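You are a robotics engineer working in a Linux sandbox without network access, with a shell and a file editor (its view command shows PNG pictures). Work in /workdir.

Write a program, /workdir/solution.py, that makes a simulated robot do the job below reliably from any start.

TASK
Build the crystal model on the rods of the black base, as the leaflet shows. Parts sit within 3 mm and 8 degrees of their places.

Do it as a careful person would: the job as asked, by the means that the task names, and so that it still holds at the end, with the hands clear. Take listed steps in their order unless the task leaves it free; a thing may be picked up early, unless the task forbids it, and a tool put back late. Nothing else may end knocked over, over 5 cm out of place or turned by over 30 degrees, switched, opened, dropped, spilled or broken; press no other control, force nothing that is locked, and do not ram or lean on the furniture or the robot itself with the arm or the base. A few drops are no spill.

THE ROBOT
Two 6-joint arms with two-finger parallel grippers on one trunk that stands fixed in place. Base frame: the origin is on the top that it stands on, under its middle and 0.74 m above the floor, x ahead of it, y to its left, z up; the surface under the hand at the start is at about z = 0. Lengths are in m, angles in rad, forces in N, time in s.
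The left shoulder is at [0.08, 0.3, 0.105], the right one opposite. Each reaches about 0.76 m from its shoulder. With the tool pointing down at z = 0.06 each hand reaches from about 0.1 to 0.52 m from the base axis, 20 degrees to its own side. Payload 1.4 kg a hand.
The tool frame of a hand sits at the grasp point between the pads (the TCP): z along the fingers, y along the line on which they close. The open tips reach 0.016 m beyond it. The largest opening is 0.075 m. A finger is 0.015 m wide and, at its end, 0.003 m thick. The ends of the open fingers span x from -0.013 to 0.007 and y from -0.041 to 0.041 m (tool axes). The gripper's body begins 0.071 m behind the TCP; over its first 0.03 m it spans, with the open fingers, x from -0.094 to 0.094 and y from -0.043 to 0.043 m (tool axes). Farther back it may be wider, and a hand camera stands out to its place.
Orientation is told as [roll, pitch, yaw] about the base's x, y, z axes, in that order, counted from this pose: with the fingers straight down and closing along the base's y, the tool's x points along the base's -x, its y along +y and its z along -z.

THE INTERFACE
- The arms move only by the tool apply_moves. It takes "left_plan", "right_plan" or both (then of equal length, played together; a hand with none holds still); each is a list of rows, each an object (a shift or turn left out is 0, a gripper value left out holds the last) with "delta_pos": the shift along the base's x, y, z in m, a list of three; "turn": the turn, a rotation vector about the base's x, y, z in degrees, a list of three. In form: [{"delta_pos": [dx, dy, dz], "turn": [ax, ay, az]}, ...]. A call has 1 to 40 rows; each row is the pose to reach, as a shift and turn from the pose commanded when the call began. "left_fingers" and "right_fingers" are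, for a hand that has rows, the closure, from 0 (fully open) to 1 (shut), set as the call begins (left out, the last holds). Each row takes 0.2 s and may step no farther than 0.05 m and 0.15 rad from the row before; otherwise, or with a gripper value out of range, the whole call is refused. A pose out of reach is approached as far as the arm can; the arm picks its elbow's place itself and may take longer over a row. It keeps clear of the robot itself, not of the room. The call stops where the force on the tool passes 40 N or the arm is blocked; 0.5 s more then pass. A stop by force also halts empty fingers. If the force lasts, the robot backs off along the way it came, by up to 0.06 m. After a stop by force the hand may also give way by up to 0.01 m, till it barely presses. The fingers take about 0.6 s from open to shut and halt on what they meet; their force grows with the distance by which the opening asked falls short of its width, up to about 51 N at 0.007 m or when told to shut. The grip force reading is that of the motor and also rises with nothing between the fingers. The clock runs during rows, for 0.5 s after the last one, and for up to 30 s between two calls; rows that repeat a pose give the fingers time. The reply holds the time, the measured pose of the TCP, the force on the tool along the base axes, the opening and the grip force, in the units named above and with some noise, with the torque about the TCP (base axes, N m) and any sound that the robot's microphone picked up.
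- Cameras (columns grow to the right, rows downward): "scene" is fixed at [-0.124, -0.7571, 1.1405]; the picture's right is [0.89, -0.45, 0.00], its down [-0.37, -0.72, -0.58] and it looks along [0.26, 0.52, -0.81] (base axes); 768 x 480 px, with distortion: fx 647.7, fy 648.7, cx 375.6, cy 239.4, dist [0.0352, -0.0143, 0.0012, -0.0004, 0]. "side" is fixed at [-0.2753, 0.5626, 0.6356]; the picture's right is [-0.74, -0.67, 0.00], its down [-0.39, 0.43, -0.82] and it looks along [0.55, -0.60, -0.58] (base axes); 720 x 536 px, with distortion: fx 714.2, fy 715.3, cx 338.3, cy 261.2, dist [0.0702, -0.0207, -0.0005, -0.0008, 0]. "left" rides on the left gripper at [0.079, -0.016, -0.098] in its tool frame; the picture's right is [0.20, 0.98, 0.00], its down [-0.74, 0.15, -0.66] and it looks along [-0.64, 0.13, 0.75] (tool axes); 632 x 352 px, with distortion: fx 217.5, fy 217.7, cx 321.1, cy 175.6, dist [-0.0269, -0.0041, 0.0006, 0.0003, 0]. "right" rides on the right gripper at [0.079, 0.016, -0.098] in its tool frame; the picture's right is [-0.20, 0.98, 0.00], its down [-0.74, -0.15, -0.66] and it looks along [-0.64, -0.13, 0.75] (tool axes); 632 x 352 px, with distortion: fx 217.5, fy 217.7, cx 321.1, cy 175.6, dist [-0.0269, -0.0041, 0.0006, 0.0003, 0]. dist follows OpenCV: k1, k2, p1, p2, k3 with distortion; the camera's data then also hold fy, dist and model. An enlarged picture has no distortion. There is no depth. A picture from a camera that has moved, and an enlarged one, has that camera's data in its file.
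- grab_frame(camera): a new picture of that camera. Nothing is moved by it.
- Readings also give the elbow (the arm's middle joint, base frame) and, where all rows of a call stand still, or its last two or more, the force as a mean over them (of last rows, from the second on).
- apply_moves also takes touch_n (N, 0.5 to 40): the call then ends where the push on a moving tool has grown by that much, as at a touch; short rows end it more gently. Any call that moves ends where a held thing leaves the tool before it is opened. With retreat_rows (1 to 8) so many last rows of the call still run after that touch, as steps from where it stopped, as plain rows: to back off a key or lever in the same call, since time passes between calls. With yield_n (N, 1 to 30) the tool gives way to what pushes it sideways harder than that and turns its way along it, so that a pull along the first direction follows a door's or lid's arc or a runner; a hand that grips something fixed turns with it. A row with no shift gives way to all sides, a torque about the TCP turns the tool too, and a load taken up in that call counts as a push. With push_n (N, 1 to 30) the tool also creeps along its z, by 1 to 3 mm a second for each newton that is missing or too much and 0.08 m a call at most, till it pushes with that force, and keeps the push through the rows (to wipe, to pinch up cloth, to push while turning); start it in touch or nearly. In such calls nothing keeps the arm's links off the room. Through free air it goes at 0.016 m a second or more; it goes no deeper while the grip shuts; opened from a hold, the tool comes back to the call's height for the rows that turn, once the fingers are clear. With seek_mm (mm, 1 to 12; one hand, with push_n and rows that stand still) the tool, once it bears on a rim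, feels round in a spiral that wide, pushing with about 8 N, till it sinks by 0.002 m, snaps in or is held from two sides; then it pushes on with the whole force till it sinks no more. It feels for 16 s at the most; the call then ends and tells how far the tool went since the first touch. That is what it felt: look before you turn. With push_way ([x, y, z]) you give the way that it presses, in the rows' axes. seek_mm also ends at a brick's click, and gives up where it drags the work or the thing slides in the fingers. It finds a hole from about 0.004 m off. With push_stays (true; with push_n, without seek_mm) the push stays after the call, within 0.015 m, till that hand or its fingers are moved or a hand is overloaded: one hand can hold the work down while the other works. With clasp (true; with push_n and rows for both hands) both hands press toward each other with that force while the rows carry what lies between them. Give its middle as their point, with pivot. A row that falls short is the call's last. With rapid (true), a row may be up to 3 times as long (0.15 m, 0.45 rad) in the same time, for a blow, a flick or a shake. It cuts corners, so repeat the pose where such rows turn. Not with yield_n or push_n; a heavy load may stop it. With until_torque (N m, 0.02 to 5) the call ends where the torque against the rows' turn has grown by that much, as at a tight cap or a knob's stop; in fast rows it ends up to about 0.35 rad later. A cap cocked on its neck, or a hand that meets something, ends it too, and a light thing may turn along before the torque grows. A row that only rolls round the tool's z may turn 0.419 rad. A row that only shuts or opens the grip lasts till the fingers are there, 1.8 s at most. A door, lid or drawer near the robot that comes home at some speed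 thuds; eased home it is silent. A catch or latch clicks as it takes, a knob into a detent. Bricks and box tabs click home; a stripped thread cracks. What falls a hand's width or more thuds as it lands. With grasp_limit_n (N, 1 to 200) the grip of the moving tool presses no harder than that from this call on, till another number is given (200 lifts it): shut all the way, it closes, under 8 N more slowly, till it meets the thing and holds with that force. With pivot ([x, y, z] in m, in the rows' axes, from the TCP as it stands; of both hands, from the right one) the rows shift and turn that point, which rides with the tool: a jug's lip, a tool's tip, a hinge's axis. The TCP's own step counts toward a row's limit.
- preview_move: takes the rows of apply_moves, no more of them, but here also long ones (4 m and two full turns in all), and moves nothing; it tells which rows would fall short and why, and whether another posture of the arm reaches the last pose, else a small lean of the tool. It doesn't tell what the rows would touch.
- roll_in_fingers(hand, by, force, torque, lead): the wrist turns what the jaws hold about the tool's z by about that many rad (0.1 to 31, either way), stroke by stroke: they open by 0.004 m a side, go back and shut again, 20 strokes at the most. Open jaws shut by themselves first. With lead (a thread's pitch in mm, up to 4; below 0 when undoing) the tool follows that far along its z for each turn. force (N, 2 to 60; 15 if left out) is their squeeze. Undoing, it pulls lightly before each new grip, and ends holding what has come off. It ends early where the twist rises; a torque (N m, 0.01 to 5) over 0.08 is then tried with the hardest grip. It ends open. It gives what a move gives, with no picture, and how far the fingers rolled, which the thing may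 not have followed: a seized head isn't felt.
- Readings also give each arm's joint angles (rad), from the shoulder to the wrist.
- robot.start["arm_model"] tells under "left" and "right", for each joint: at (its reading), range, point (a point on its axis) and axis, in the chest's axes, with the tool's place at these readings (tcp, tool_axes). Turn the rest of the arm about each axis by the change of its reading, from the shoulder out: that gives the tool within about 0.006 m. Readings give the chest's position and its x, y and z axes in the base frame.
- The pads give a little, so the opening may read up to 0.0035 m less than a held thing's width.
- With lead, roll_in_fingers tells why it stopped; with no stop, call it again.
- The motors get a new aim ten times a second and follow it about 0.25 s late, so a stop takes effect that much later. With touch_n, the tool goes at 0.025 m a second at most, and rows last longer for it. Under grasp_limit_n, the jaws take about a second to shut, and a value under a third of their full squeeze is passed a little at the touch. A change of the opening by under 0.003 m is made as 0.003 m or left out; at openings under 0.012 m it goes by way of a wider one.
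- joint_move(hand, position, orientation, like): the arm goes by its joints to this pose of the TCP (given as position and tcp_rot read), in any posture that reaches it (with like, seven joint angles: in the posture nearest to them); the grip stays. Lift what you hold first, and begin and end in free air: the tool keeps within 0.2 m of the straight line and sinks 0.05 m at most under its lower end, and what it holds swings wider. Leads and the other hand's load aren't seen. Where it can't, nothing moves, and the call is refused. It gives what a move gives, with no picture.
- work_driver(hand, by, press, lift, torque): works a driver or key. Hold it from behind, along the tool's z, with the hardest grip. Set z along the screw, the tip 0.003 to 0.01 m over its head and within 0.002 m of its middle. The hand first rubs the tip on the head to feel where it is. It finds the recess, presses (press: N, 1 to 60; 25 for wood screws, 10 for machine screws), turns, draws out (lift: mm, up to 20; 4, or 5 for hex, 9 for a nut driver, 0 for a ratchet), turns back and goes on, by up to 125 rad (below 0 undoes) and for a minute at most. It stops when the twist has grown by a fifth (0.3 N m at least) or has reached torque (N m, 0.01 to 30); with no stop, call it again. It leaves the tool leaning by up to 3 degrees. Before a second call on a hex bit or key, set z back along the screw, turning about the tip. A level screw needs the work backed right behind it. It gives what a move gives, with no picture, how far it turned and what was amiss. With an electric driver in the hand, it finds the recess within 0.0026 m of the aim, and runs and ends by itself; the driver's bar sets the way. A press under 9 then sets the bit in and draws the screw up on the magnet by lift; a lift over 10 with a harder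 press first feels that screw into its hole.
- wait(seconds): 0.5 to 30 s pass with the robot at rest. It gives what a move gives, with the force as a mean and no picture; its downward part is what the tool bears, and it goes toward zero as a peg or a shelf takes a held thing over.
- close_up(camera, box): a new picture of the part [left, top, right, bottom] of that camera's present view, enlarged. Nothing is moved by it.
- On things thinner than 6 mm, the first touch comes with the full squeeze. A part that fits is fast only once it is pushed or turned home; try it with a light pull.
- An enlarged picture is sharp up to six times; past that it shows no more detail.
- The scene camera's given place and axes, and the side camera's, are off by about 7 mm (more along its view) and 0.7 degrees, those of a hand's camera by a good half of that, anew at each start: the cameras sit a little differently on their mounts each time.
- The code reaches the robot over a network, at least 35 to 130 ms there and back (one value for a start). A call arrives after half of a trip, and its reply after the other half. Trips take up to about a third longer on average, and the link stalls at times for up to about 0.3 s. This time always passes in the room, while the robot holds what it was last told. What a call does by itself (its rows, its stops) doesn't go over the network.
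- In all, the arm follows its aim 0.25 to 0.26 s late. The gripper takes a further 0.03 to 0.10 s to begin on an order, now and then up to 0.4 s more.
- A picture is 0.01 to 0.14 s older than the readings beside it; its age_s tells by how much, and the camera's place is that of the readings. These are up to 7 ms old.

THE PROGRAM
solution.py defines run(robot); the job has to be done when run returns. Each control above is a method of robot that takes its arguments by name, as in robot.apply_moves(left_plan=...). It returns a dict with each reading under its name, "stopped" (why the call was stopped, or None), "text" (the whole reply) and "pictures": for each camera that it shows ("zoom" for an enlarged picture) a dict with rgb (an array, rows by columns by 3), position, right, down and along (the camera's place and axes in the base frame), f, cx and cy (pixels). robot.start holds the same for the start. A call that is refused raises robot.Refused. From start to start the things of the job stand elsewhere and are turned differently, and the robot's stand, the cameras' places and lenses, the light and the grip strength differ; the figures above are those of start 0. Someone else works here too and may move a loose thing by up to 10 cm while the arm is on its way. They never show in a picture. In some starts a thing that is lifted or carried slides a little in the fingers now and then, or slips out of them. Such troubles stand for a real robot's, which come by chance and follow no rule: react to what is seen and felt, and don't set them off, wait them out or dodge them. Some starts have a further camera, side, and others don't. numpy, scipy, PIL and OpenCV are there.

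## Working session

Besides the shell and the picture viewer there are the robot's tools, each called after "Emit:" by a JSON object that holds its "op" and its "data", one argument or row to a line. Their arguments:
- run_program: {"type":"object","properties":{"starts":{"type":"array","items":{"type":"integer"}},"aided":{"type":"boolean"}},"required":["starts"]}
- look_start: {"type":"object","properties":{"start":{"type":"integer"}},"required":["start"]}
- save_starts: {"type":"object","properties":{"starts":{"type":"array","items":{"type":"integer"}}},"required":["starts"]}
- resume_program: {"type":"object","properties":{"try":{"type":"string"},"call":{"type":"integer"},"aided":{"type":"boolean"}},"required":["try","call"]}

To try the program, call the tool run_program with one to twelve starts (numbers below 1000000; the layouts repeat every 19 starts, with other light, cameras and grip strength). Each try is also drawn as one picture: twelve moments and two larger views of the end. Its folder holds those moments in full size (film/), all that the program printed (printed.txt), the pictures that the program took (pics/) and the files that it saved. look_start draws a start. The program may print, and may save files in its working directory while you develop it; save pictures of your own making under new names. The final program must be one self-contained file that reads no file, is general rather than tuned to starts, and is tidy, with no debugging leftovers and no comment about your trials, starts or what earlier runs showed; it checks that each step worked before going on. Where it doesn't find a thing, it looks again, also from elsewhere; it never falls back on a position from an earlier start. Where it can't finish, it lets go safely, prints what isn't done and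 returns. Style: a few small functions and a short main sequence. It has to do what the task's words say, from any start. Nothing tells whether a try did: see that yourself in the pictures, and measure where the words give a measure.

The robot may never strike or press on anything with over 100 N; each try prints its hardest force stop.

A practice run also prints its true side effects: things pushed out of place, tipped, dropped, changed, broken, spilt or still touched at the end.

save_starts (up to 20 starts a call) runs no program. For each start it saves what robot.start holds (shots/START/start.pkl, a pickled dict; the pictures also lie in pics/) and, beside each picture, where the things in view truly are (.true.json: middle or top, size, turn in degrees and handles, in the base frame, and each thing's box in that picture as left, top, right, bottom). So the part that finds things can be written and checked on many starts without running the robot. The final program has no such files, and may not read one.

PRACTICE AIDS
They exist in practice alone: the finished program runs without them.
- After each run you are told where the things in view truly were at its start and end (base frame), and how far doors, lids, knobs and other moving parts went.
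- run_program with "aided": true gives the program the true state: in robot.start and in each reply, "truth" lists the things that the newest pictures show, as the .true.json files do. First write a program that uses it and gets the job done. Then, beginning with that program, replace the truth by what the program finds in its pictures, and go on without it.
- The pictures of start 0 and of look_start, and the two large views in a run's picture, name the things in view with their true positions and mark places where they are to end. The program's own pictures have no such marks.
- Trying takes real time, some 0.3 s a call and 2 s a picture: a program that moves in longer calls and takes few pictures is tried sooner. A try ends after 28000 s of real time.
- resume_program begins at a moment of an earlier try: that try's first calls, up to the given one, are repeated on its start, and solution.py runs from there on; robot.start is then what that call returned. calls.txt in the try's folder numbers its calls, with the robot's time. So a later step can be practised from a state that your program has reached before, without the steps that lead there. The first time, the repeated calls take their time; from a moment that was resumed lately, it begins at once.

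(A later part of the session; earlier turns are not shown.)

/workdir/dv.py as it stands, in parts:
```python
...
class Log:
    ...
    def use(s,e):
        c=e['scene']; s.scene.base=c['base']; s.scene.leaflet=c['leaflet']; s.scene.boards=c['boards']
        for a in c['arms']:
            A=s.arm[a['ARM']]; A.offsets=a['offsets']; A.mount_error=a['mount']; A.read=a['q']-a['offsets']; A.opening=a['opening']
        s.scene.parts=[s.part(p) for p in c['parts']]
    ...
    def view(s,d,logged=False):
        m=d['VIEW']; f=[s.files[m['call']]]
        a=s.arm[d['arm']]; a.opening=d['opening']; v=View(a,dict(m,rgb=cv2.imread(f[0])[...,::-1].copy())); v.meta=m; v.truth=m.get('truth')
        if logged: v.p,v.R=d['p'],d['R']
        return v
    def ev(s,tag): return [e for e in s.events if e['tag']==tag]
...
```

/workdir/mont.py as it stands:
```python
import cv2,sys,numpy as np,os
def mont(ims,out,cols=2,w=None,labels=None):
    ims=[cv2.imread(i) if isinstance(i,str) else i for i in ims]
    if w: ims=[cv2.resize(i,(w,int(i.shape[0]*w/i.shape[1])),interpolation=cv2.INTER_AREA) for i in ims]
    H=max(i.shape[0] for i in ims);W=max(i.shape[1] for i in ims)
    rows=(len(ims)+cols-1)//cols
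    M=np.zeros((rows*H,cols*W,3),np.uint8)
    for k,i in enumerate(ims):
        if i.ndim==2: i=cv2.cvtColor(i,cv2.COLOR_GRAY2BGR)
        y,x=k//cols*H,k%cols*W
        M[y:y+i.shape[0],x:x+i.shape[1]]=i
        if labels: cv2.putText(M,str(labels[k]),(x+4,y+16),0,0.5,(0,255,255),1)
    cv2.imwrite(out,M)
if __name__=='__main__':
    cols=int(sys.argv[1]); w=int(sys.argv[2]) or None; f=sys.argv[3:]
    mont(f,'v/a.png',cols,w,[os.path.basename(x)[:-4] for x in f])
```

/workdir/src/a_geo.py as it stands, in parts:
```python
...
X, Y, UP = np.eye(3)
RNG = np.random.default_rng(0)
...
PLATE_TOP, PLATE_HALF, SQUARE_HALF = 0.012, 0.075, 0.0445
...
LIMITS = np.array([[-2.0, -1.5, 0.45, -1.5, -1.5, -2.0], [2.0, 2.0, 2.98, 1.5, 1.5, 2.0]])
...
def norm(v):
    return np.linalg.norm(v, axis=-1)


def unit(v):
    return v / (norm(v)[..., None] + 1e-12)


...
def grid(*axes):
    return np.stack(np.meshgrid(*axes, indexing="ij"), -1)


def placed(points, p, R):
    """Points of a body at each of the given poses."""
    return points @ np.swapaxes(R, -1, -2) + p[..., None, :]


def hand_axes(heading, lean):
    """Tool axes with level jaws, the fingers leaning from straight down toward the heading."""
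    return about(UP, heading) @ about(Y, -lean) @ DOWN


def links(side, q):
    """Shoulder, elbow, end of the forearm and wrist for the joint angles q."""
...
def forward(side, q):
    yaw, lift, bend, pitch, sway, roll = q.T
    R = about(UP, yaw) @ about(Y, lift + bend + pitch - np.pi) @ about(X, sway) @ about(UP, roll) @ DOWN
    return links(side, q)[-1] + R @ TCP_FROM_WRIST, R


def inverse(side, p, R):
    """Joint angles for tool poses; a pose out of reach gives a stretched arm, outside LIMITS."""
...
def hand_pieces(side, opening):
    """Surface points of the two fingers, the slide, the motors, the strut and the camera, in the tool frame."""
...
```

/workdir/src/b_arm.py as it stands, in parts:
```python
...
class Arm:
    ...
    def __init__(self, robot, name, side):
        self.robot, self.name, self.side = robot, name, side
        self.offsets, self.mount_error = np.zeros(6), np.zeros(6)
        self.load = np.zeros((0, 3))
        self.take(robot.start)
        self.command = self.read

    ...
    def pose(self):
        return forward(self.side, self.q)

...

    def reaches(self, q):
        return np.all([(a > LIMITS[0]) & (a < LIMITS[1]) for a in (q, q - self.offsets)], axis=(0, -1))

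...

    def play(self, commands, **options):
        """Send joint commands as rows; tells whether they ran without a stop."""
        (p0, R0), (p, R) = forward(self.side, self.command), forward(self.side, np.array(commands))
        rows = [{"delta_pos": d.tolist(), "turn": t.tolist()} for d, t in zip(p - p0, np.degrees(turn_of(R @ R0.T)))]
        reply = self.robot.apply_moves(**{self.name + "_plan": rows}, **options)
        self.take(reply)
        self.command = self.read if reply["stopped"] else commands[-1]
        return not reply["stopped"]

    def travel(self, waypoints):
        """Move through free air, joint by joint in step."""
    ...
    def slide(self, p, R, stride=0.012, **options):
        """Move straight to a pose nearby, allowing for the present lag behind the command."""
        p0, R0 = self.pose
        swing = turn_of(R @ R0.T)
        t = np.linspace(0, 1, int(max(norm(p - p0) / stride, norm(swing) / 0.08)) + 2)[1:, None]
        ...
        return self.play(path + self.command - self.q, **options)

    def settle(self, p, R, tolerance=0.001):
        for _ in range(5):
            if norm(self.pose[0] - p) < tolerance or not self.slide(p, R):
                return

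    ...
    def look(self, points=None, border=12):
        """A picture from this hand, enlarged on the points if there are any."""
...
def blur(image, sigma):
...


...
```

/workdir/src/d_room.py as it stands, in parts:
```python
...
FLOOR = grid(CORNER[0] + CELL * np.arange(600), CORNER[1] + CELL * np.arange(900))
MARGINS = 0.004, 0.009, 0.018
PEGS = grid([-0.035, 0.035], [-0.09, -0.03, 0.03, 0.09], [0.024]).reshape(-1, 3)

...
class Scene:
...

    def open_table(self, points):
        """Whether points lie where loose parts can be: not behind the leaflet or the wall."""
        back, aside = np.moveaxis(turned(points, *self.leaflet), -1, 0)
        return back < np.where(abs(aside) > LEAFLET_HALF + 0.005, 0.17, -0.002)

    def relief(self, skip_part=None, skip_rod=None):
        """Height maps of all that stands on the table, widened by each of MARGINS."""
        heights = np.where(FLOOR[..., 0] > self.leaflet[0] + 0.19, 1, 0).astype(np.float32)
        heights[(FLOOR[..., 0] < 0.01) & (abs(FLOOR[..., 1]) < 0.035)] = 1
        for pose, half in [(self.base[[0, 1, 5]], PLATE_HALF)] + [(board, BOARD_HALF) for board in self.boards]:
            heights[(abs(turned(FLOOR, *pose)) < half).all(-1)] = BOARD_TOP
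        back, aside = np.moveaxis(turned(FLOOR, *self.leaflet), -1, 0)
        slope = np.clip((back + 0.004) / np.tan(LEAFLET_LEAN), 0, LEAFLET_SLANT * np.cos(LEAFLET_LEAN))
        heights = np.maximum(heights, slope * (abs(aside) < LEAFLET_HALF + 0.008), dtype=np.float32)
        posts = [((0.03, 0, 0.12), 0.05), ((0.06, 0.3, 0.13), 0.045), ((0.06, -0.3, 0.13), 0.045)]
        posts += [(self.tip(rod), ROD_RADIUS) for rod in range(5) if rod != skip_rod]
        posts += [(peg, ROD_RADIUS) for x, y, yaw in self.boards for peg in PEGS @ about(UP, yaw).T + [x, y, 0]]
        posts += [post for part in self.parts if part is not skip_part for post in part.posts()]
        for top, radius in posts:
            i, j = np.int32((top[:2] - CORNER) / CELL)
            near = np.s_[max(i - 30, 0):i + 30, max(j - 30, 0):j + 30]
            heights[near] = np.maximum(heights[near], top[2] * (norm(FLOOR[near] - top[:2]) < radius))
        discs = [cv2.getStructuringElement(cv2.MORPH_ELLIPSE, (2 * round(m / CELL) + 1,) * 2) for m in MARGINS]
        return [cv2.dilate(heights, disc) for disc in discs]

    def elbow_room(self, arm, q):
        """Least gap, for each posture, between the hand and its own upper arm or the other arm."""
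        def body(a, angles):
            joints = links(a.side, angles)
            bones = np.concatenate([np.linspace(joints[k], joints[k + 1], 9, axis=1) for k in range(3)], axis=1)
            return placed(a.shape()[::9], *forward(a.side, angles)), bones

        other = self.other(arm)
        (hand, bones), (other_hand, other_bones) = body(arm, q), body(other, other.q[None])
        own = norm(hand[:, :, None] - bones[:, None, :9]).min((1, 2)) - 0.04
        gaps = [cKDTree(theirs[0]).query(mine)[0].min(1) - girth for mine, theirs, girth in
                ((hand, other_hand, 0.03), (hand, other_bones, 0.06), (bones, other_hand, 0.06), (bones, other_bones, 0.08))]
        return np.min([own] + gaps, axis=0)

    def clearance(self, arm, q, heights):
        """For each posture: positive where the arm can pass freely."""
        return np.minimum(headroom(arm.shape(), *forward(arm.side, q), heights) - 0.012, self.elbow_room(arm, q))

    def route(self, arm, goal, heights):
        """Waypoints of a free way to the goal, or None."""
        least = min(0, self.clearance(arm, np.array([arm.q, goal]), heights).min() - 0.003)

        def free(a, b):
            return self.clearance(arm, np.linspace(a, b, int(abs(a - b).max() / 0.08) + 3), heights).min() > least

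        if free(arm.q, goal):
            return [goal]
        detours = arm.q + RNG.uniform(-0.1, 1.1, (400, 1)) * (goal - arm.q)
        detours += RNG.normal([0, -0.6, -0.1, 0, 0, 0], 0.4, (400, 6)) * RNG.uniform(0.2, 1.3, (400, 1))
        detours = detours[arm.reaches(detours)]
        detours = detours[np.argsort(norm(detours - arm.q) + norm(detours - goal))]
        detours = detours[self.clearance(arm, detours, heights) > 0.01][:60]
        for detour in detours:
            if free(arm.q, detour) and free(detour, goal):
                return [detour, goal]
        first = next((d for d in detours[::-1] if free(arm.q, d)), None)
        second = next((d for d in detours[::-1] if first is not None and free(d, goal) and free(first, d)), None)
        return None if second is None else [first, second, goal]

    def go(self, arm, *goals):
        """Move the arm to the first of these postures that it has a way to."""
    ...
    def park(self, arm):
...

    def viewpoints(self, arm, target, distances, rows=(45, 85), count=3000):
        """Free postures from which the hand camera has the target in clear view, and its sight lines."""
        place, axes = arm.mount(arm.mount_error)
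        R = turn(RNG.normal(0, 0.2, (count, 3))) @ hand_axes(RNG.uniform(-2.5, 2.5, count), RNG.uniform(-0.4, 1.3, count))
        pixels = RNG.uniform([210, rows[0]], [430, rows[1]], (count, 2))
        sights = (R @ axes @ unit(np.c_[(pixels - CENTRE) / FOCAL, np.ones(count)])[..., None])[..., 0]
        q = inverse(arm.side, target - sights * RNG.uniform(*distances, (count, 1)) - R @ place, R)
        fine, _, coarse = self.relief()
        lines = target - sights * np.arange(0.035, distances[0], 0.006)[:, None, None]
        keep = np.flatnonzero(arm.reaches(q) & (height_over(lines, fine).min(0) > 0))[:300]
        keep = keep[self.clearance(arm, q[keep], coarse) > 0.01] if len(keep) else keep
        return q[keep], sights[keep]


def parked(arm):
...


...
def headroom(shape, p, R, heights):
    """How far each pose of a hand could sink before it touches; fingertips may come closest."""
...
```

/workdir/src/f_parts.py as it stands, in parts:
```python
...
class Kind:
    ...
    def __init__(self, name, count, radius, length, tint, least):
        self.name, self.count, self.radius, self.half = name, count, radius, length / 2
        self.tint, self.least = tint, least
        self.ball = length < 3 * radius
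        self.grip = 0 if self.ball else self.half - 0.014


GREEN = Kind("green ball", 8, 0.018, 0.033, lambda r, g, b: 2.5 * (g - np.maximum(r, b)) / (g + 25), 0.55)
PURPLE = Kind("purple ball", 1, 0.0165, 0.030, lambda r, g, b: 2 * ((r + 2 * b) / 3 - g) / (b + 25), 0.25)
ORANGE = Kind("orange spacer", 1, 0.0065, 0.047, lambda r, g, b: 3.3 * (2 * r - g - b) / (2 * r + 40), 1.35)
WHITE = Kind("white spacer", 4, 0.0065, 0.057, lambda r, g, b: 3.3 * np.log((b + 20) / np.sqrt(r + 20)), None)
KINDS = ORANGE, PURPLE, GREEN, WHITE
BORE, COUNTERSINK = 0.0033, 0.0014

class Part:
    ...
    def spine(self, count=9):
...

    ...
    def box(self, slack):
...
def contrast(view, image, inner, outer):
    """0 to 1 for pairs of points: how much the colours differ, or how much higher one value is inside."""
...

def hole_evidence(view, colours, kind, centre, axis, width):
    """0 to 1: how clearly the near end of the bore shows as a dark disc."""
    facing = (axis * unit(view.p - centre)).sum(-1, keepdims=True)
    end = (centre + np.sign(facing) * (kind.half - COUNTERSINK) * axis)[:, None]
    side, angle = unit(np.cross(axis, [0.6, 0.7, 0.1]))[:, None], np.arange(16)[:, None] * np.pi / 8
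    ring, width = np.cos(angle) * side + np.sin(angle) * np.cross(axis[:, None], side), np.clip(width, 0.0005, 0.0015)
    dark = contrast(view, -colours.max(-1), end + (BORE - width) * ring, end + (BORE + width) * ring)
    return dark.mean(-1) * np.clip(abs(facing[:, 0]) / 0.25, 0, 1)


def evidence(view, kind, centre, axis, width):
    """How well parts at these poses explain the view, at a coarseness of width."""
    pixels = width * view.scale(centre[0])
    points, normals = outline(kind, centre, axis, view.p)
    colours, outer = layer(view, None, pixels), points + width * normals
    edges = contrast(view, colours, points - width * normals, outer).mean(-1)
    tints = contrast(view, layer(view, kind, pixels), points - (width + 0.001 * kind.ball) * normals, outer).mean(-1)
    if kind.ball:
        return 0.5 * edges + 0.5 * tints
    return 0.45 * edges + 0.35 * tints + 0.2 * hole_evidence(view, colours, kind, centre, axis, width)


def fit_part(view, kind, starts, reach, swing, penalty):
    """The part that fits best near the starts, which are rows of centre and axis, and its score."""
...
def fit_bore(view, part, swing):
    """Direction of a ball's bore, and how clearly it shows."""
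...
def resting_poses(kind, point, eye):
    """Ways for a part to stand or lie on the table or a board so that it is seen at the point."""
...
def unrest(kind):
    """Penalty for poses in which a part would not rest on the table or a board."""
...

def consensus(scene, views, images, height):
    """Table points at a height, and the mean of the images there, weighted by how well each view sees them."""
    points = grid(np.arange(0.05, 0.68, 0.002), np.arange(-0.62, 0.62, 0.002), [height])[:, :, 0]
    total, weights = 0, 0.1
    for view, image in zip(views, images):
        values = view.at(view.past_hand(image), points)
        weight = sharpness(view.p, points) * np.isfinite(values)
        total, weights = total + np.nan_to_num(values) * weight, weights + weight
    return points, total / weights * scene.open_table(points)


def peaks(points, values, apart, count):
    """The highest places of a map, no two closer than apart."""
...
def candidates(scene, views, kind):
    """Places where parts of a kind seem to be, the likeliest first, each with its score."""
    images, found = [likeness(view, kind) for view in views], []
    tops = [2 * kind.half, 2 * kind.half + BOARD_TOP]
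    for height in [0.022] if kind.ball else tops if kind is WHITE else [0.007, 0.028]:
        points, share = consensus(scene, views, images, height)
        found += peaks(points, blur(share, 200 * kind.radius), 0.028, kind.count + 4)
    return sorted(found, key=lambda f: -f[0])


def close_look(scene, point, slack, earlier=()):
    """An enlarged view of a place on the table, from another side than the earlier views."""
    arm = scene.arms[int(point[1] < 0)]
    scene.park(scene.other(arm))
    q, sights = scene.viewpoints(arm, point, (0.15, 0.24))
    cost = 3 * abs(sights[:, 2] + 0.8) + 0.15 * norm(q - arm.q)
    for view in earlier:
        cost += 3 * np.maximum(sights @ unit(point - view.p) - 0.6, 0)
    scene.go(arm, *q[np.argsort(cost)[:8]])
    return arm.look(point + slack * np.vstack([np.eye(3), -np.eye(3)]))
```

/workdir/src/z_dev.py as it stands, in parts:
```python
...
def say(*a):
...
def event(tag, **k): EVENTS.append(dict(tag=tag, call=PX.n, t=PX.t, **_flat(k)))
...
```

View /workdir/v/a.png

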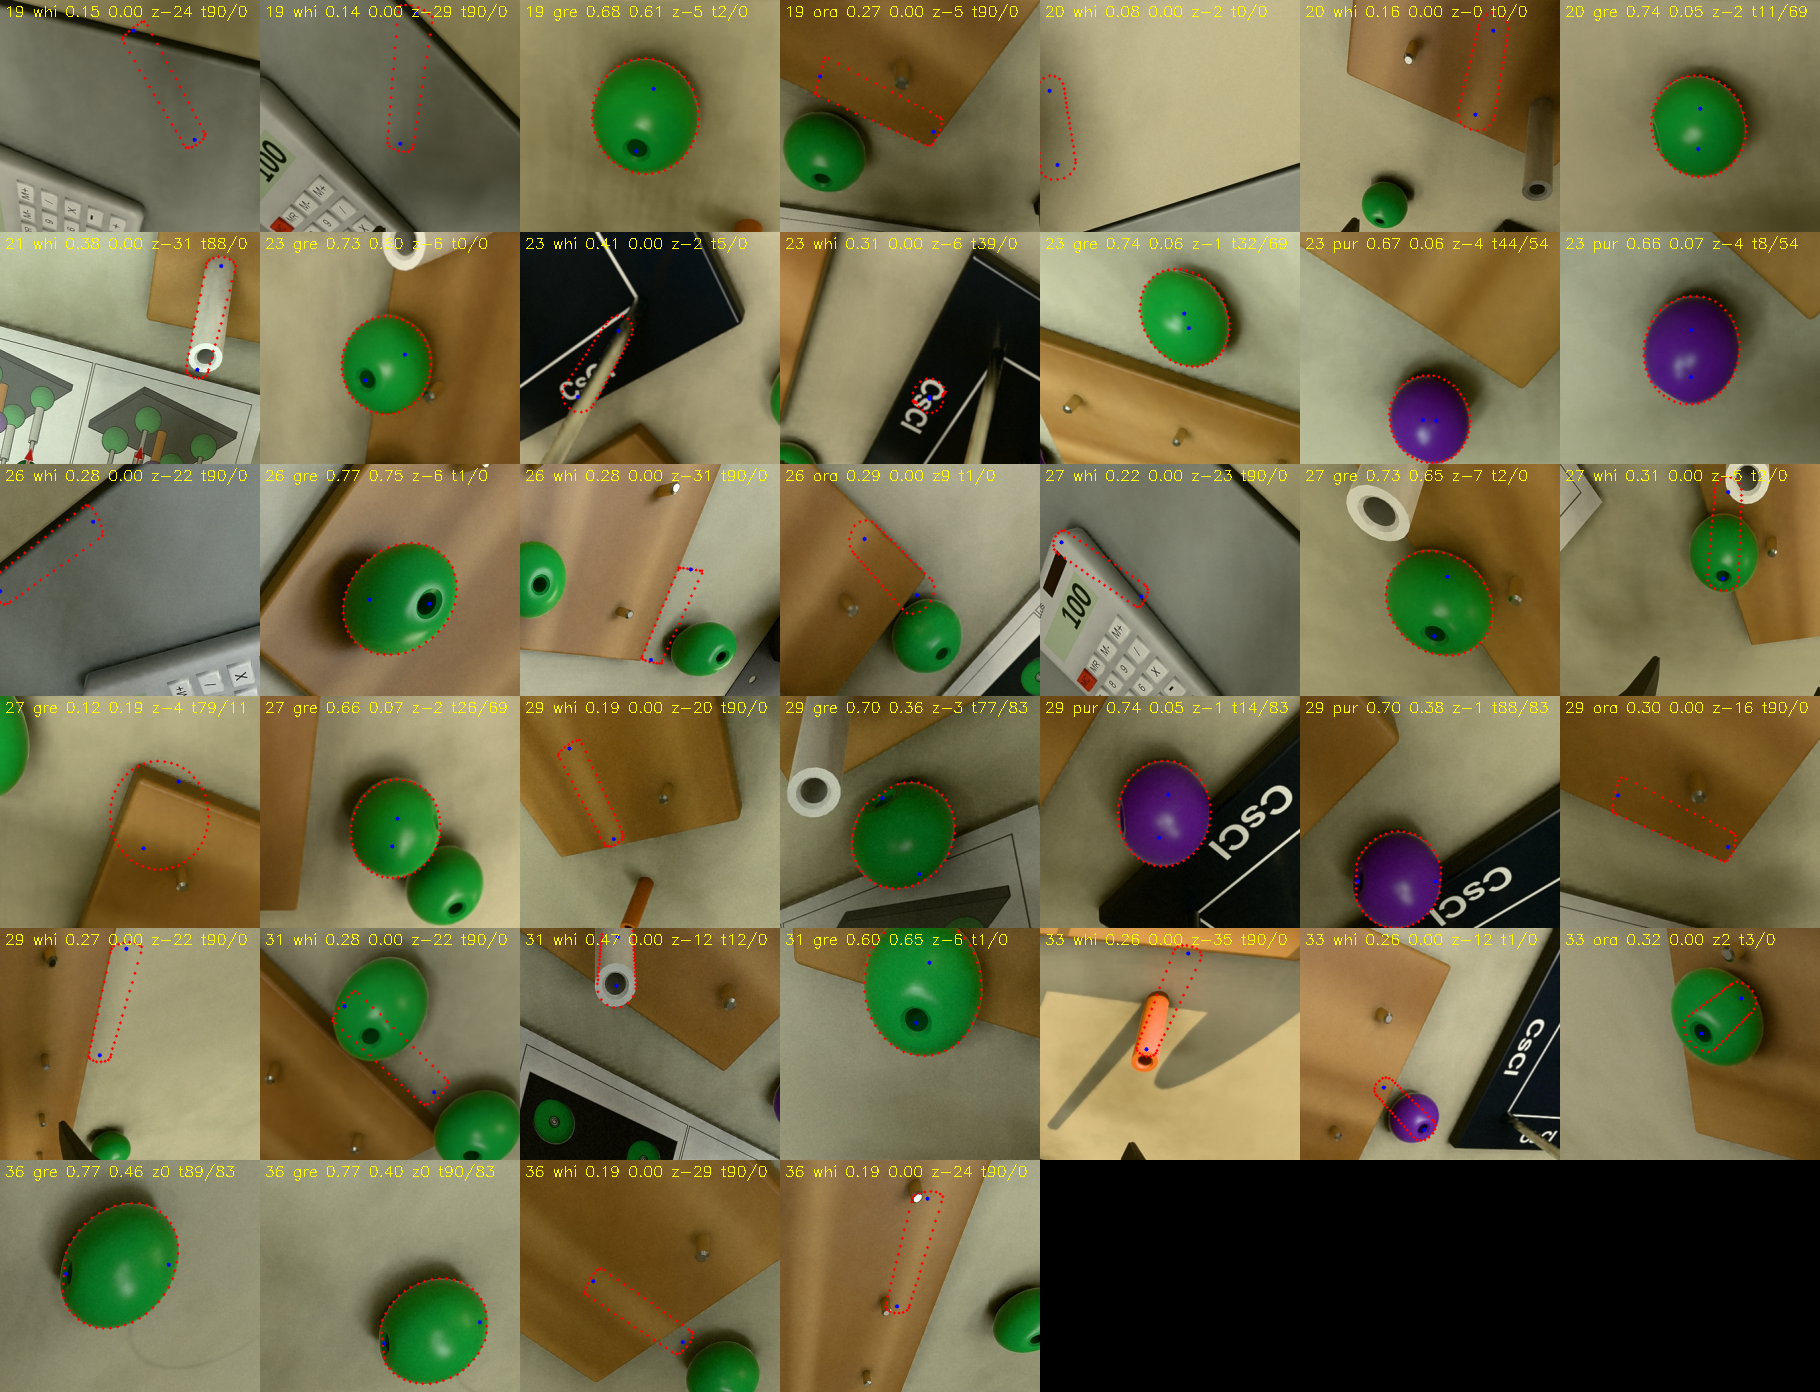

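```bash
cd /workdir && python3 - <<'E'
s=open('src/f_parts.py').read()
s=s.replace('8, 0.018, 0.033','8, 0.0177, 0.033').replace('1, 0.0165, 0.030','1, 0.0163, 0.030').replace('1, 0.0065, 0.047','1, 0.0064, 0.047').replace('4, 0.0065, 0.057','4, 0.0065, 0.057')
s=s.replace("BORE, COUNTERSINK = 0.0033, 0.0014","BORE, MOUTH, COUNTERSINK = 0.0033, 0.0047, 0.0012")
a=s.index('def hole_evidence'); b=s.index('def evidence')
s=s[:a]+'''def hole_evidence(view, colours, kind, centre, axis, width):
    """0 to 1: how clearly the near end of the bore shows as a dark disc, partly hidden by its countersink."""
    eye = unit(view.p - centre - np.sign((axis * (view.p - centre)).sum(-1, keepdims=True)) * kind.half * axis)
    facing = (axis * eye).sum(-1, keepdims=True)
    end = (centre + np.sign(facing) * (kind.half - COUNTERSINK) * axis)[:, None]
    side, angle = unit(np.cross(axis, [0.6, 0.7, 0.1]))[:, None], np.arange(16)[:, None] * np.pi / 8
    ring, width = np.cos(angle) * side + np.sin(angle) * np.cross(axis[:, None], side), np.clip(width, 0.0005, 0.0015)
    radius = np.minimum(BORE, MOUTH - COUNTERSINK * ring @ (eye / np.maximum(abs(facing), 0.2))[..., None])
    dark = contrast(view, -colours.max(-1), end + (radius - width) * ring, end + (radius + width) * ring)
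    return dark.mean(-1) * np.clip(abs(facing[:, 0]) / 0.25, 0, 1)


'''+s[b:]
open('src/f_parts.py','w').write(s)
E
cat > t8.py <<'E'
import dv
from dv import *
D=[]
for n in (19,20,21,23,26,27,29,31,33,36):
    L=Log(f'009_start{n}'); L.use(L.ev('survey')[0]); S=L.scene
    tb=[t for e in L.ev('look') for t in e['view']['VIEW']['truth'] or [] if t['name']=='model base'] or [t for t in L.truth0 if t['name']=='model base']
    off=np.r_[S.base[:2]-tb[0]['centre'][:2],0]
    for e in L.ev('look'):
        k={k.name:k for k in KINDS}[e['kind']]
        if not k.ball: continue
        v=L.view(e['view'],True)
        P,sc=fit_part(v,k,resting_poses(k,e['point'],v.p),0.015,0,unrest(k))
        T=[t for t in v.truth or [] if t['name']==k.name]
        if sc<0.6 or not T: continue
        t=min(T,key=lambda t:norm(t['centre']+off-P.centre)); D.append((v,P,min(t['tilt'],180-t['tilt']),P.centre[2]-t['centre'][2]))
for k in GREEN,PURPLE: print(k.name,np.median([d[3] for d in D if d[1].kind is k]))
for b,m,c in (33,47,12),(33,47,9),(33,47,15),(35,47,12),(31,47,12),(33,52,12),(33,43,12):
    dv.BORE,dv.MOUTH,dv.COUNTERSINK=b*1e-4,m*1e-4,c*1e-4
    U=[];Tl=[]
    for v,P,t,_ in D:
        a,cl=fit_bore(v,P,1.0); s=unit((v.p-P.centre)*[1,1,0])
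        if t<3: U.append((np.degrees(a@s),np.degrees(a@np.cross(UP,s)),cl))
        elif cl>0.3: Tl.append((round(np.degrees(np.arccos(a[2]))-t),round(abs(a@unit(v.p-P.centre)),2),round(cl,2)))
    print(b,m,c,np.median(U,0).round(2),np.std(U,0).round(2),np.min(U,0)[2].round(2),[tuple(map(float,x)) for x in Tl])
E
python3 t8.py
```

```text
green ball -0.0006037889063681759
purple ball -0.0008953567442485499
33 47 12 [-0.3   0.08  0.67] [0.87 0.66 0.04] 0.6 [(1.0, 0.7, 0.6), (-1.0, 0.58, 0.57), (0.0, 0.77, 0.64), (0.0, 0.69, 0.57), (2.0, 0.63, 0.51), (1.0, 0.97, 0.71), (1.0, 0.99, 0.71), (0.0, 0.45, 0.37), (-1.0, 0.39, 0.39), (2.0, 0.39, 0.47), (2.0, 0.36, 0.46)]
33 47 9 [0.57 0.09 0.67] [0.86 0.64 0.04] 0.6 [(0.0, 0.71, 0.6), (-2.0, 0.6, 0.52), (-1.0, 0.78, 0.63), (-1.0, 0.71, 0.56), (1.0, 0.65, 0.51), (1.0, 0.97, 0.71), (1.0, 0.99, 0.71), (5.0, 0.53, 0.35), (-5.0, 0.46, 0.35), (1.0, 0.41, 0.41), (1.0, 0.37, 0.4)]
33 47 15 [-1.25  0.06  0.67] [0.91 0.68 0.04] 0.6 [(2.0, 0.69, 0.59), (0.0, 0.58, 0.58), (1.0, 0.75, 0.64), (1.0, 0.68, 0.59), (3.0, 0.63, 0.5), (1.0, 0.97, 0.71), (1.0, 0.99, 0.71), (-1.0, 0.43, 0.34), (0.0, 0.37, 0.39), (2.0, 0.39, 0.43), (2.0, 0.34, 0.4)]
35 47 12 [-0.42  0.04  0.65] [0.89 0.67 0.04] 0.58 [(2.0, 0.7, 0.59), (-1.0, 0.59, 0.54), (0.0, 0.77, 0.6), (0.0, 0.69, 0.54), (2.0, 0.64, 0.51), (1.0, 0.97, 0.67), (1.0, 0.99, 0.67), (0.0, 0.44, 0.35), (-1.0, 0.39, 0.36), (2.0, 0.39, 0.44), (1.0, 0.36, 0.42)]
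31 47 12 [-0.21  0.07  0.66] [0.88 0.67 0.04] 0.59 [(1.0, 0.7, 0.58), (-1.0, 0.59, 0.58), (0.0, 0.77, 0.65), (0.0, 0.69, 0.58), (2.0, 0.64, 0.49), (1.0, 0.97, 0.71), (1.0, 0.99, 0.71), (-1.0, 0.44, 0.37), (-1.0, 0.39, 0.41), (2.0, 0.36, 0.31), (2.0, 0.4, 0.49), (1.0, 0.36, 0.48)]
33 52 12 [-0.33  0.04  0.67] [0.87 0.65 0.04] 0.6 [(1.0, 0.7, 0.6), (-1.0, 0.58, 0.55), (0.0, 0.77, 0.64), (0.0, 0.69, 0.57), (3.0, 0.63, 0.51), (1.0, 0.97, 0.71), (1.0, 0.99, 0.71), (-1.0, 0.43, 0.37), (-1.0, 0.38, 0.37), (2.0, 0.38, 0.47), (2.0, 0.35, 0.45)]
33 43 12 [-0.3   0.07  0.67] [0.87 0.64 0.04] 0.6 [(1.0, 0.7, 0.6), (-2.0, 0.59, 0.58), (0.0, 0.77, 0.64), (-1.0, 0.7, 0.58), (2.0, 0.64, 0.51), (1.0, 0.97, 0.71), (1.0, 0.99, 0.71), (0.0, 0.45, 0.37), (-1.0, 0.4, 0.39), (3.0, 0.35, 0.3), (1.0, 0.41, 0.48), (1.0, 0.37, 0.46)]
```

```bash
cd /workdir && python3 - <<'E'
s=open('src/f_parts.py').read()
s=s.replace("0.0033, 0.0047, 0.0012","0.0033, 0.0047, 0.0011")
s=s.replace('''        self.grip = 0 if self.ball else self.half - 0.014
''','''        self.grip = 0 if self.ball else self.half - 0.014
        self.gap = 2 * radius + 0.018
''')
a=s.index('def consensus')
tail=s[a:]; s=s[:a].rstrip()+'''


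def see_loose(view, kind, point):
    """The part that rests near a point, or None, and whether it was seen beyond doubt, bore and all."""
    part, score = fit_part(view, kind, resting_poses(kind, point, view.p), 0.015, 0.15 * (not kind.ball), unrest(kind))
    clarity = 1
    if kind.ball:
        part.axis, clarity = fit_bore(view, part, 1)
    event('loose', view=view, part=part, score=score, clarity=clarity, point=point)
    return part if score > 0.36 else None, score > 0.5 and clarity > 0.33
'''
open('src/f_parts.py','w').write(s)
tail=tail.replace("        found += peaks(points, blur(share, 200 * kind.radius), 0.028, kind.count + 4)",
"        found += peaks(points - kind.half * UP * (kind is WHITE), blur(share, 200 * kind.radius), 0.028, kind.count + 4)")
a=tail.index('def close_look')
tail=tail[:a]+'''def close_look(scene, point, slack, earlier=()):
    """An enlarged view of a place on the table, from another side than the earlier views."""
    arm = scene.arms[int(point[1] < 0)]
    scene.make_room(arm, point)
    q, sights = scene.viewpoints(arm, point, (0.17, 0.26))
    cost = 3 * abs(sights[:, 2] + 0.8) + 0.15 * norm(q - arm.q)
    for view in earlier:
        cost += 3 * np.maximum(abs(unit(sights[:, :2]) @ unit((point - view.p)[:2])) - 0.3, 0)
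    scene.go(arm, *q[np.argsort(cost)[:8]])
    return arm.look(point + slack * np.vstack([np.eye(3), -np.eye(3)]))


def inspect(scene, kind, point, patience):
    """The part near a point, looked at from several sides if need be; None if there is none."""
    views = []
    while len(views) < patience:
        views.append(close_look(scene, point, 0.02 + kind.half, views))
        part, sure = see_loose(views[-1], kind, point)
        if sure:
            return part
        if part:
            point, patience = part.centre, 4
    return None


def take_stock(scene, views):
    """Add the parts that are still missing to the scene, as far as the views lead to them."""
    for kind in KINDS:
        tried = []
        for score, point in candidates(scene, views, kind) if scene.missing(kind) else ():
            known = np.vstack([part.spine() for part in scene.parts] + tried + [UP])
            if scene.missing(kind) and score > 0.15 and norm(known[:, :2] - point[:2]).min() > 0.02:
                tried.append(point)
                part = inspect(scene, kind, point, 1 + (score > 0.5))
                say('inspect', kind.name, round(score, 2), point, part and (part.centre, part.axis))
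                if part and all(norm(part.centre - other.centre) > 0.012 for other in scene.parts):
                    scene.parts.append(part)
'''
open('src/g_find.py','w').write('\n\n# ---------------------------------------------------------------- finding the parts\n\n'+tail)

s=open('src/d_room.py').read()
s=s.replace('''    def open_table(''','''    def missing(self, kind):
        return kind.count - sum(part.kind is kind for part in self.parts)

    def open_table(''')
s=s.replace('''        return [cv2.dilate(heights, disc) for disc in discs]''','''        fine, medium, coarse = [cv2.dilate(heights, disc) for disc in discs]
        return fine, medium, np.maximum(coarse, TALLEST_PART)''')
s=s.replace("MARGINS = 0.004, 0.009, 0.018\n","MARGINS, TALLEST_PART = (0.004, 0.009, 0.018), 0.07\n")
s=s.replace('"""Height maps of all that stands on the table, widened by each of MARGINS."""','"""Height maps of the table, widened by each of MARGINS; the last allows for parts anywhere."""')
a=s.index('    def elbow_room'); b=s.index('    def clearance')
s=s[:a]+'''    def elbow_room(self, arm, q):
        """Least gap, for each posture, between the arm and the other one."""
        other = self.other(arm)
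        (hand, bones), (other_hand, other_bones) = arm.body(q), other.body(other.q[None])
        return np.min([cKDTree(theirs[0]).query(mine)[0].min(1) - girth for mine, theirs, girth in (
            (hand, other_hand, 0.03), (hand, other_bones, 0.06), (bones, other_hand, 0.06), (bones, other_bones, 0.08))], axis=0)

'''+s[b:]
s=s.replace("return np.minimum(headroom(arm.shape(), *forward(arm.side, q), heights) - 0.012, self.elbow_room(arm, q))",
"return np.min([headroom(arm.shape(), *forward(arm.side, q), heights) - 0.012, arm.own_room(q), self.elbow_room(arm, q)], axis=0)")
s=s.replace("detours = detours[arm.reaches(detours)]","detours = detours[arm.leeway(detours) > 0]").replace("np.flatnonzero(arm.reaches(q) &","np.flatnonzero((arm.leeway(q) > 0) &")
s=s.replace('''    def viewpoints(''','''    def make_room(self, arm, point):
        """Park the other arm if it is near the point."""
        other = self.other(arm)
        if norm(other.body(other.q[None])[0][..., :2] - point[:2]).min() < 0.3:
            self.park(other)

    def overhead(self, arm, p, R):
        """A posture over a pose that is high enough to travel at; the hand tips forward if it must."""
        heights = self.relief()[-1]
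        for _ in range(8):
            p = p + UP * max(0, 0.016 - headroom(arm.shape(), p, R, heights))
            q = np.clip(inverse(arm.side, p, R), *LIMITS + [[0.03], [-0.03]] + np.clip(arm.offsets, [[0], [-1]], [[1], [0]]))
            R = forward(arm.side, q)[1]
        return q

    def rise(self, arm):
        """Lift the hand straight up to where it can travel."""
        arm.slide(*forward(arm.side, self.overhead(arm, *arm.pose)), stride=0.02)

    def viewpoints(''')
open('src/d_room.py','w').write(s)

s=open('src/b_arm.py').read()
a=s.index('    def reaches'); b=s.index('    def play')
s=s[:a]+'''    def leeway(self, q):
        """How far the joints are from their nearest limit; negative out of reach."""
        return np.min([np.minimum(a - LIMITS[0], LIMITS[1] - a) for a in (q, q - self.offsets)], axis=(0, -1))

    def shape(self):
        return np.vstack([*hand_pieces(self.side, self.opening), *([self.held.box(0.005)] if self.held else [])])

    def body(self, q):
        """Points on the hand and points along the links, for each posture."""
        joints = links(self.side, q)
        bones = np.concatenate([np.linspace(joints[k], joints[k + 1], 9, axis=1) for k in range(3)], axis=1)
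        return placed(self.shape()[::7], *forward(self.side, q)), bones

    def own_room(self, q):
        """Gap between the hand and its own upper arm."""
        hand, bones = self.body(q)
        return norm(hand[:, :, None] - bones[:, None, :9]).min((1, 2)) - 0.04

'''+s[b:]
s=s.replace("        self.load = np.zeros((0, 3))\n","        self.held = None\n")
s=s.replace('''    def settle(self, p, R, tolerance=0.001):
        for _ in range(5):''','''    def settle(self, p, R, tolerance=0.001, tries=5):
        for _ in range(tries):''')
open('src/b_arm.py','w').write(s)
E
cat > src/h_plan.py <<'E'


# ---------------------------------------------------------------- choosing grasps

GRIP = np.array([-0.002, 0, 0.007])
HEADINGS, LEANS = np.radians(np.arange(-180, 180, 10)), np.radians(np.arange(-45, 91, 5))
HOVER = 0.016


def sinkage(arm, kind, p, R, finger_heights, body_heights):
    """How far the hand, opened round a part, could sink from each pose."""
    pieces = hand_pieces(arm.side, kind.gap)
    return np.minimum(headroom(np.vstack(pieces[:2]), p, R, finger_heights), headroom(np.vstack(pieces[2:]), p, R, body_heights))


def strain(arm, p, R, lifts):
    """Cost of nearing the joints' limits at these heights over the poses; infinite out of reach."""
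    leeway = np.min([arm.leeway(inverse(arm.side, p + np.multiply.outer(lift, UP), R)) for lift in lifts], axis=0)
    return np.where(leeway > 0.03, 10 * np.maximum(0.25 - leeway, 0) ** 2, np.inf)


def lean_for(axis):
    """The hand's lean that stands a bore upright, for the bore's direction in the tool frame."""
    return (np.arctan2(-axis[..., 0], -axis[..., 2]) + np.pi / 3) % np.pi - np.pi / 3


def grasps(arm, part, maps):
    """Poses in which the hand can take a part: places, axes, the leans that stand its bore upright, costs."""
    kind, along = part.kind, np.arctan2(part.axis[1], part.axis[0])
    headings = HEADINGS if part.axis[2] > 0.99 else along + grid([0, np.pi], [-0.15, 0, 0.15] if kind.ball else [0]).sum(-1).ravel()
    R = hand_axes(*grid(headings, LEANS[LEANS < 1]).reshape(-1, 2).T)
    bore = part.axis @ R
    lean = lean_for(bore)
    top = np.sign(-bore[:, :1] * np.sin(lean)[:, None] - bore[:, 2:] * np.cos(lean)[:, None]) * part.axis
    p = part.centre + kind.grip * top - R @ GRIP
    cost = strain(arm, p, R, (0, 0.035)) + 2 * abs(bore[:, 1])
    p, R, lean, cost = [values[np.isfinite(cost)] for values in (p, R, lean, cost)]
    if len(p):
        lift = np.maximum(0.001 - sinkage(arm, kind, p, R, *maps[:2]), 0)
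        p = p + lift[:, None] * UP
        cramped = sinkage(arm, kind, p, R, maps[1], maps[1]) < 0
        fits = (lift < 0.0055) & (arm.own_room(inverse(arm.side, p, R)) > 0)
        cost = np.where(fits, cost + 60 * lift + 0.4 * cramped, np.inf)
    return p, R, lean, cost


def seat(scene, rod):
    """Height of what is on the rod so far."""
    return PLATE_TOP + sum(2 * part.kind.half for part in scene.parts if part.rod == rod)


def approaches(scene, arm, kind, rod, R):
    """For hand axes that hold a part upright: the cost of threading so, and how deep it can be led."""
    tip, other = scene.tip(rod), scene.other(arm)
    p = tip + (kind.half + kind.grip) * UP - R @ GRIP
    full = tip[2] - seat(scene, rod)
    cost, depth = strain(arm, p, R, (-0.03, 0, HOVER + 0.005)), np.zeros(len(R))
    near = np.isfinite(cost)
    if near.any():
        depth[near] = sinkage(arm, kind, p[near], R[near], scene.relief(skip_rod=rod)[0], scene.relief()[1]) - 0.002
    depth = np.minimum(depth, full)
    sight = unit(-R[:, :2, 0] + R[:, :2, 2])
    cost += 12 * (full - depth) + 1.5 * (sight @ unit(tip[:2] - [0.06, 0.3 * other.side])) ** 2
    cost += 0.5 * kind.ball * (abs(R[:, 2, 2] + 0.55) < 0.22) + 0.3 * (R[:, 2, 2] > -0.4)
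    return np.where(depth > 0.018, cost, np.inf), depth


def lean_costs(scene, arm, kind, rod):
    """The cost of threading at each of LEANS, with the best heading for it."""
    R = hand_axes(*grid(HEADINGS, LEANS).reshape(-1, 2).T)
    return np.minimum(approaches(scene, arm, kind, rod, R)[0].reshape(len(HEADINGS), -1).min(0), 99)


def best_grasp(scene, part, tables):
    """Cost, arm and hand pose of the best way to take a part straight to the rod; tables are lean_costs by arm."""
    maps, options = scene.relief(skip_part=part), [(np.inf, None, None, None)]
    for arm, table in tables.items():
        p, R, lean, cost = grasps(arm, part, maps)
        cost = cost + np.interp(lean, LEANS, table, 99, 99) + 0.5 * part.failures
        options += [(cost[k], arm, p[k], R[k]) for k in np.argsort(cost)[:1] if cost[k] < 8]
    return min(options, key=lambda option: option[0])
E
cat > t9.py <<'E'
from dv import *
import dv
dv.say=print
def true_scene(n):
    L=Log('009_start19'); S=L.scene
    for a in S.arms: a.offsets=np.zeros(6); a.read=parked(a)
    T={}
    for f in glob.glob(f'/workdir/shots/{n}/pics/*.true.json'):
        for t in json.load(open(f))['things']: T[(t['name'],tuple(t['centre']))]=t
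    T=list(T.values()); b=[t for t in T if t['name']=='model base'][0]
    S.base=np.array([*b['centre'][:2],0,0,0,np.radians((b['yaw']+45)%90-45)]); S.parts=[]; S.boards=[]
    K={k.name:k for k in KINDS}
    for t in T:
        if t['name'] in K:
            tl=np.radians(t['tilt']); y=RNG.uniform(0,6.28) if K[t['name']].ball else np.radians(t['yaw']+90)
            a=np.array([np.sin(tl)*np.cos(y),np.sin(tl)*np.sin(y),np.cos(tl)]); S.parts.append(Part(K[t['name']],np.array(t['centre']),a*(1 if a[2]>=0 else -1)))
    W=[p for p in S.parts if p.kind is WHITE]
    for side in (1,-1):
        w=sorted([p.centre for p in W if (p.centre[1]-S.base[1])*side>0],key=lambda c:c[1]*side); d=unit((w[1]-w[0])*side); yaw=np.arctan2(d[1],d[0])-np.pi/2
        c=w[0]+side*d*(0.09 if side>0 else 0.03)-0.035*np.array([np.cos(yaw),np.sin(yaw),0]); S.boards.append(np.array([*c[:2],yaw]))
    xs=[p.centre[0] for p in S.parts if abs(p.centre[1]-S.base[1])<0.22]
    S.leaflet=np.array([max(S.base[0]+0.095,max(xs)+0.025),S.base[1],0])
    return S
if __name__=='__main__':
  for n in range(19):
    S=true_scene(n); out=[]; t0=time.time()
    far=sorted(range(1,5),key=lambda r:-S.tip(r)[0])
    for kind,rods in (ORANGE,[0]),(PURPLE,[0]),(GREEN,far),(WHITE,far),(GREEN,far):
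        for rod in rods:
            tabs={a:lean_costs(S,a,kind,rod) for a in S.arms}
            opts=[(best_grasp(S,p,tabs),p) for p in S.parts if p.kind is kind and p.rod is None]
            (c,arm,p,R),P=min(opts,key=lambda o:o[0][0])
            if arm is None: out.append(f'[{kind.name[0]} NONE {P.centre[:2].round(2)} t{np.degrees(np.arccos(P.axis[2])):.0f} {[ (np.isfinite(grasps(a,P,S.relief(skip_part=P))[3]).sum()) for a in S.arms]}]')
            else: out.append(f'{kind.name[0]}{arm.name[0].upper()}{c:.1f}/{np.degrees(lean_for(P.axis@R)):.0f}')
            P.centre=np.r_[S.tip(rod)[:2],seat(S,rod)+kind.half]; P.axis=UP; P.rod=rod
    print(n,' '.join(out).replace('np.int64',''),f'{time.time()-t0:.0f}s')
E
python3 t9.py
```

```text
0 oL0.0/20 pR0.0/10 gR0.4/35 gL0.4/35 gR0.3/35 gL0.4/35 wR0.0/25 wL0.0/25 wR0.0/25 wR0.0/25 gR0.0/20 gL0.0/25 gR0.0/20 gR0.8/62 14s
1 [o NONE [0.25 0.29] t90 [(0), (0)]] pR0.0/28 gL0.4/35 gR0.4/35 gL0.3/35 gL0.3/35 wR0.0/45 wR0.0/55 wL0.0/55 wR0.0/30 gL0.0/35 gR0.0/30 gL0.6/33 gR0.7/-44 12s
2 oL0.0/25 pL0.0/20 gL0.4/35 gR0.4/35 gL0.3/35 gL0.3/35 wL0.0/25 wR0.0/30 wL0.0/25 wR0.0/25 gL0.0/25 gR0.0/25 gR0.0/25 [g NONE [0.36 0.17] t69 [(0), (0)]] 12s
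3 oL0.0/20 pR0.1/35 gL0.5/30 gL0.4/35 gR0.3/35 gL0.3/35 wR0.0/55 wL0.0/30 wL0.0/30 wL0.0/35 gL0.0/30 gL0.0/30 gL0.0/30 gL0.5/45 13s
4 oL0.0/20 pR1.4/34 gR0.3/35 gL0.4/35 gR0.3/35 gL0.3/35 wL0.0/30 wR0.0/50 wR0.0/30 wL0.0/25 gL0.0/25 gL0.0/20 gR0.3/84 gL0.4/25 13s
5 oL0.0/25 pR0.0/25 gL0.4/35 gR0.3/35 gL0.3/35 gL0.3/35 wL0.0/30 wR0.0/30 wL0.0/30 wR0.0/30 gR0.0/35 gR0.0/30 gL0.0/25 gL1.4/78 12s
6 oL0.0/20 pR0.1/35 gL0.5/20 gL0.3/35 gL0.3/35 gL0.3/35 wR0.0/55 wL0.0/25 wL0.0/25 wL0.0/25 gL0.0/25 gL0.0/20 gL0.0/30 gR0.9/89 13s
7 oR0.0/25 [p NONE [ 0.32 -0.47] t83 [(0), (35)]] gR0.5/35 gR0.4/35 gR0.3/-25 gL0.3/35 wR0.0/25 wR0.0/30 wR0.0/30 wL0.0/30 gL0.0/35 gR0.0/25 gR0.0/25 gL0.4/-20 13s
8 oL0.0/30 pR0.0/25 gL0.4/35 gR0.3/35 gL0.3/35 gR0.3/35 wL0.0/55 wR0.0/35 wR0.0/30 wR0.0/55 gL0.0/35 gR0.0/30 gR0.8/-44 [g NONE [ 0.52 -0.28] t83 [(0), (7)]] 12s
9 oL0.0/25 pL0.0/25 gL0.4/35 gR0.4/35 gL0.3/35 gR0.4/35 wL0.0/55 wR0.0/30 wL0.0/30 wL0.0/55 gR0.0/30 gL0.0/35 gR0.0/25 gR0.0/20 12s
10 oL0.0/25 [p NONE [ 0.37 -0.01] t83 [(0), (0)]] gL0.4/35 gR0.3/35 gL0.3/35 gL0.3/35 wL0.0/30 wR0.0/30 wL0.0/25 wL0.0/55 gR0.4/35 gR0.0/30 gL0.1/12 [g NONE [0.5  0.24] t83 [(17), (0)]] 12s
11 oL0.0/25 pR0.0/20 gR0.4/35 gL0.3/35 gR0.3/35 gL0.3/35 wR0.0/30 wL0.0/55 wR0.0/30 wR0.0/30 gR0.0/30 gL0.0/30 gR0.0/25 gR0.0/25 12s
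12 oL0.0/20 [p NONE [ 0.45 -0.03] t89 [(0), (2)]] gR0.4/35 gL0.4/30 gR0.3/35 gL0.3/35 wR0.0/30 wL0.0/25 wL0.0/25 wL0.0/55 gL0.0/25 gL0.0/20 gR0.0/20 gR0.0/25 13s
13 oR0.0/25 pR0.0/15 gL0.4/35 gR0.4/35 gL0.3/35 gR0.3/35 wL0.0/55 wR0.0/30 wL0.0/30 wR0.0/25 gR0.0/30 gR0.0/25 gL0.0/30 gR0.0/20 13s
14 oL0.0/20 pL0.0/10 gR0.3/35 gL0.4/35 gL0.3/35 gL0.3/35 wR0.0/55 wL0.0/30 wL0.0/25 wL0.0/30 gL0.0/20 gL0.0/35 gR0.0/25 gL0.6/30 13s
15 oL0.0/25 pL0.0/20 gL0.4/35 gR0.3/35 gL0.3/35 gR0.3/35 wL0.0/35 wR0.0/55 wR0.0/45 wL0.0/30 gL0.0/30 gR0.0/35 gR0.0/35 gL0.7/-44 12s
16 oL0.0/20 pL0.0/15 gR0.4/35 gR0.4/35 gL0.3/35 gL0.3/35 wR0.0/30 wL0.0/25 wR0.0/30 wL0.0/30 gR0.0/30 gL0.0/20 gR0.0/25 gL0.0/20 13s
17 oL0.5/40 pR0.0/20 gL0.4/35 gR0.4/35 gL0.3/35 gR0.3/35 wL0.0/25 wR0.0/30 wL0.0/25 wR0.0/30 gL0.0/35 gR0.0/25 gR0.0/30 gL0.3/77 13s
18 oL0.0/25 pL0.0/25 gL0.4/35 gL0.3/35 gR0.3/35 gL0.3/35 wL0.0/45 wR0.0/30 wL0.0/30 wL0.0/50 gL0.0/35 gR0.0/35 gR0.0/20 gR0.3/34 13s
```

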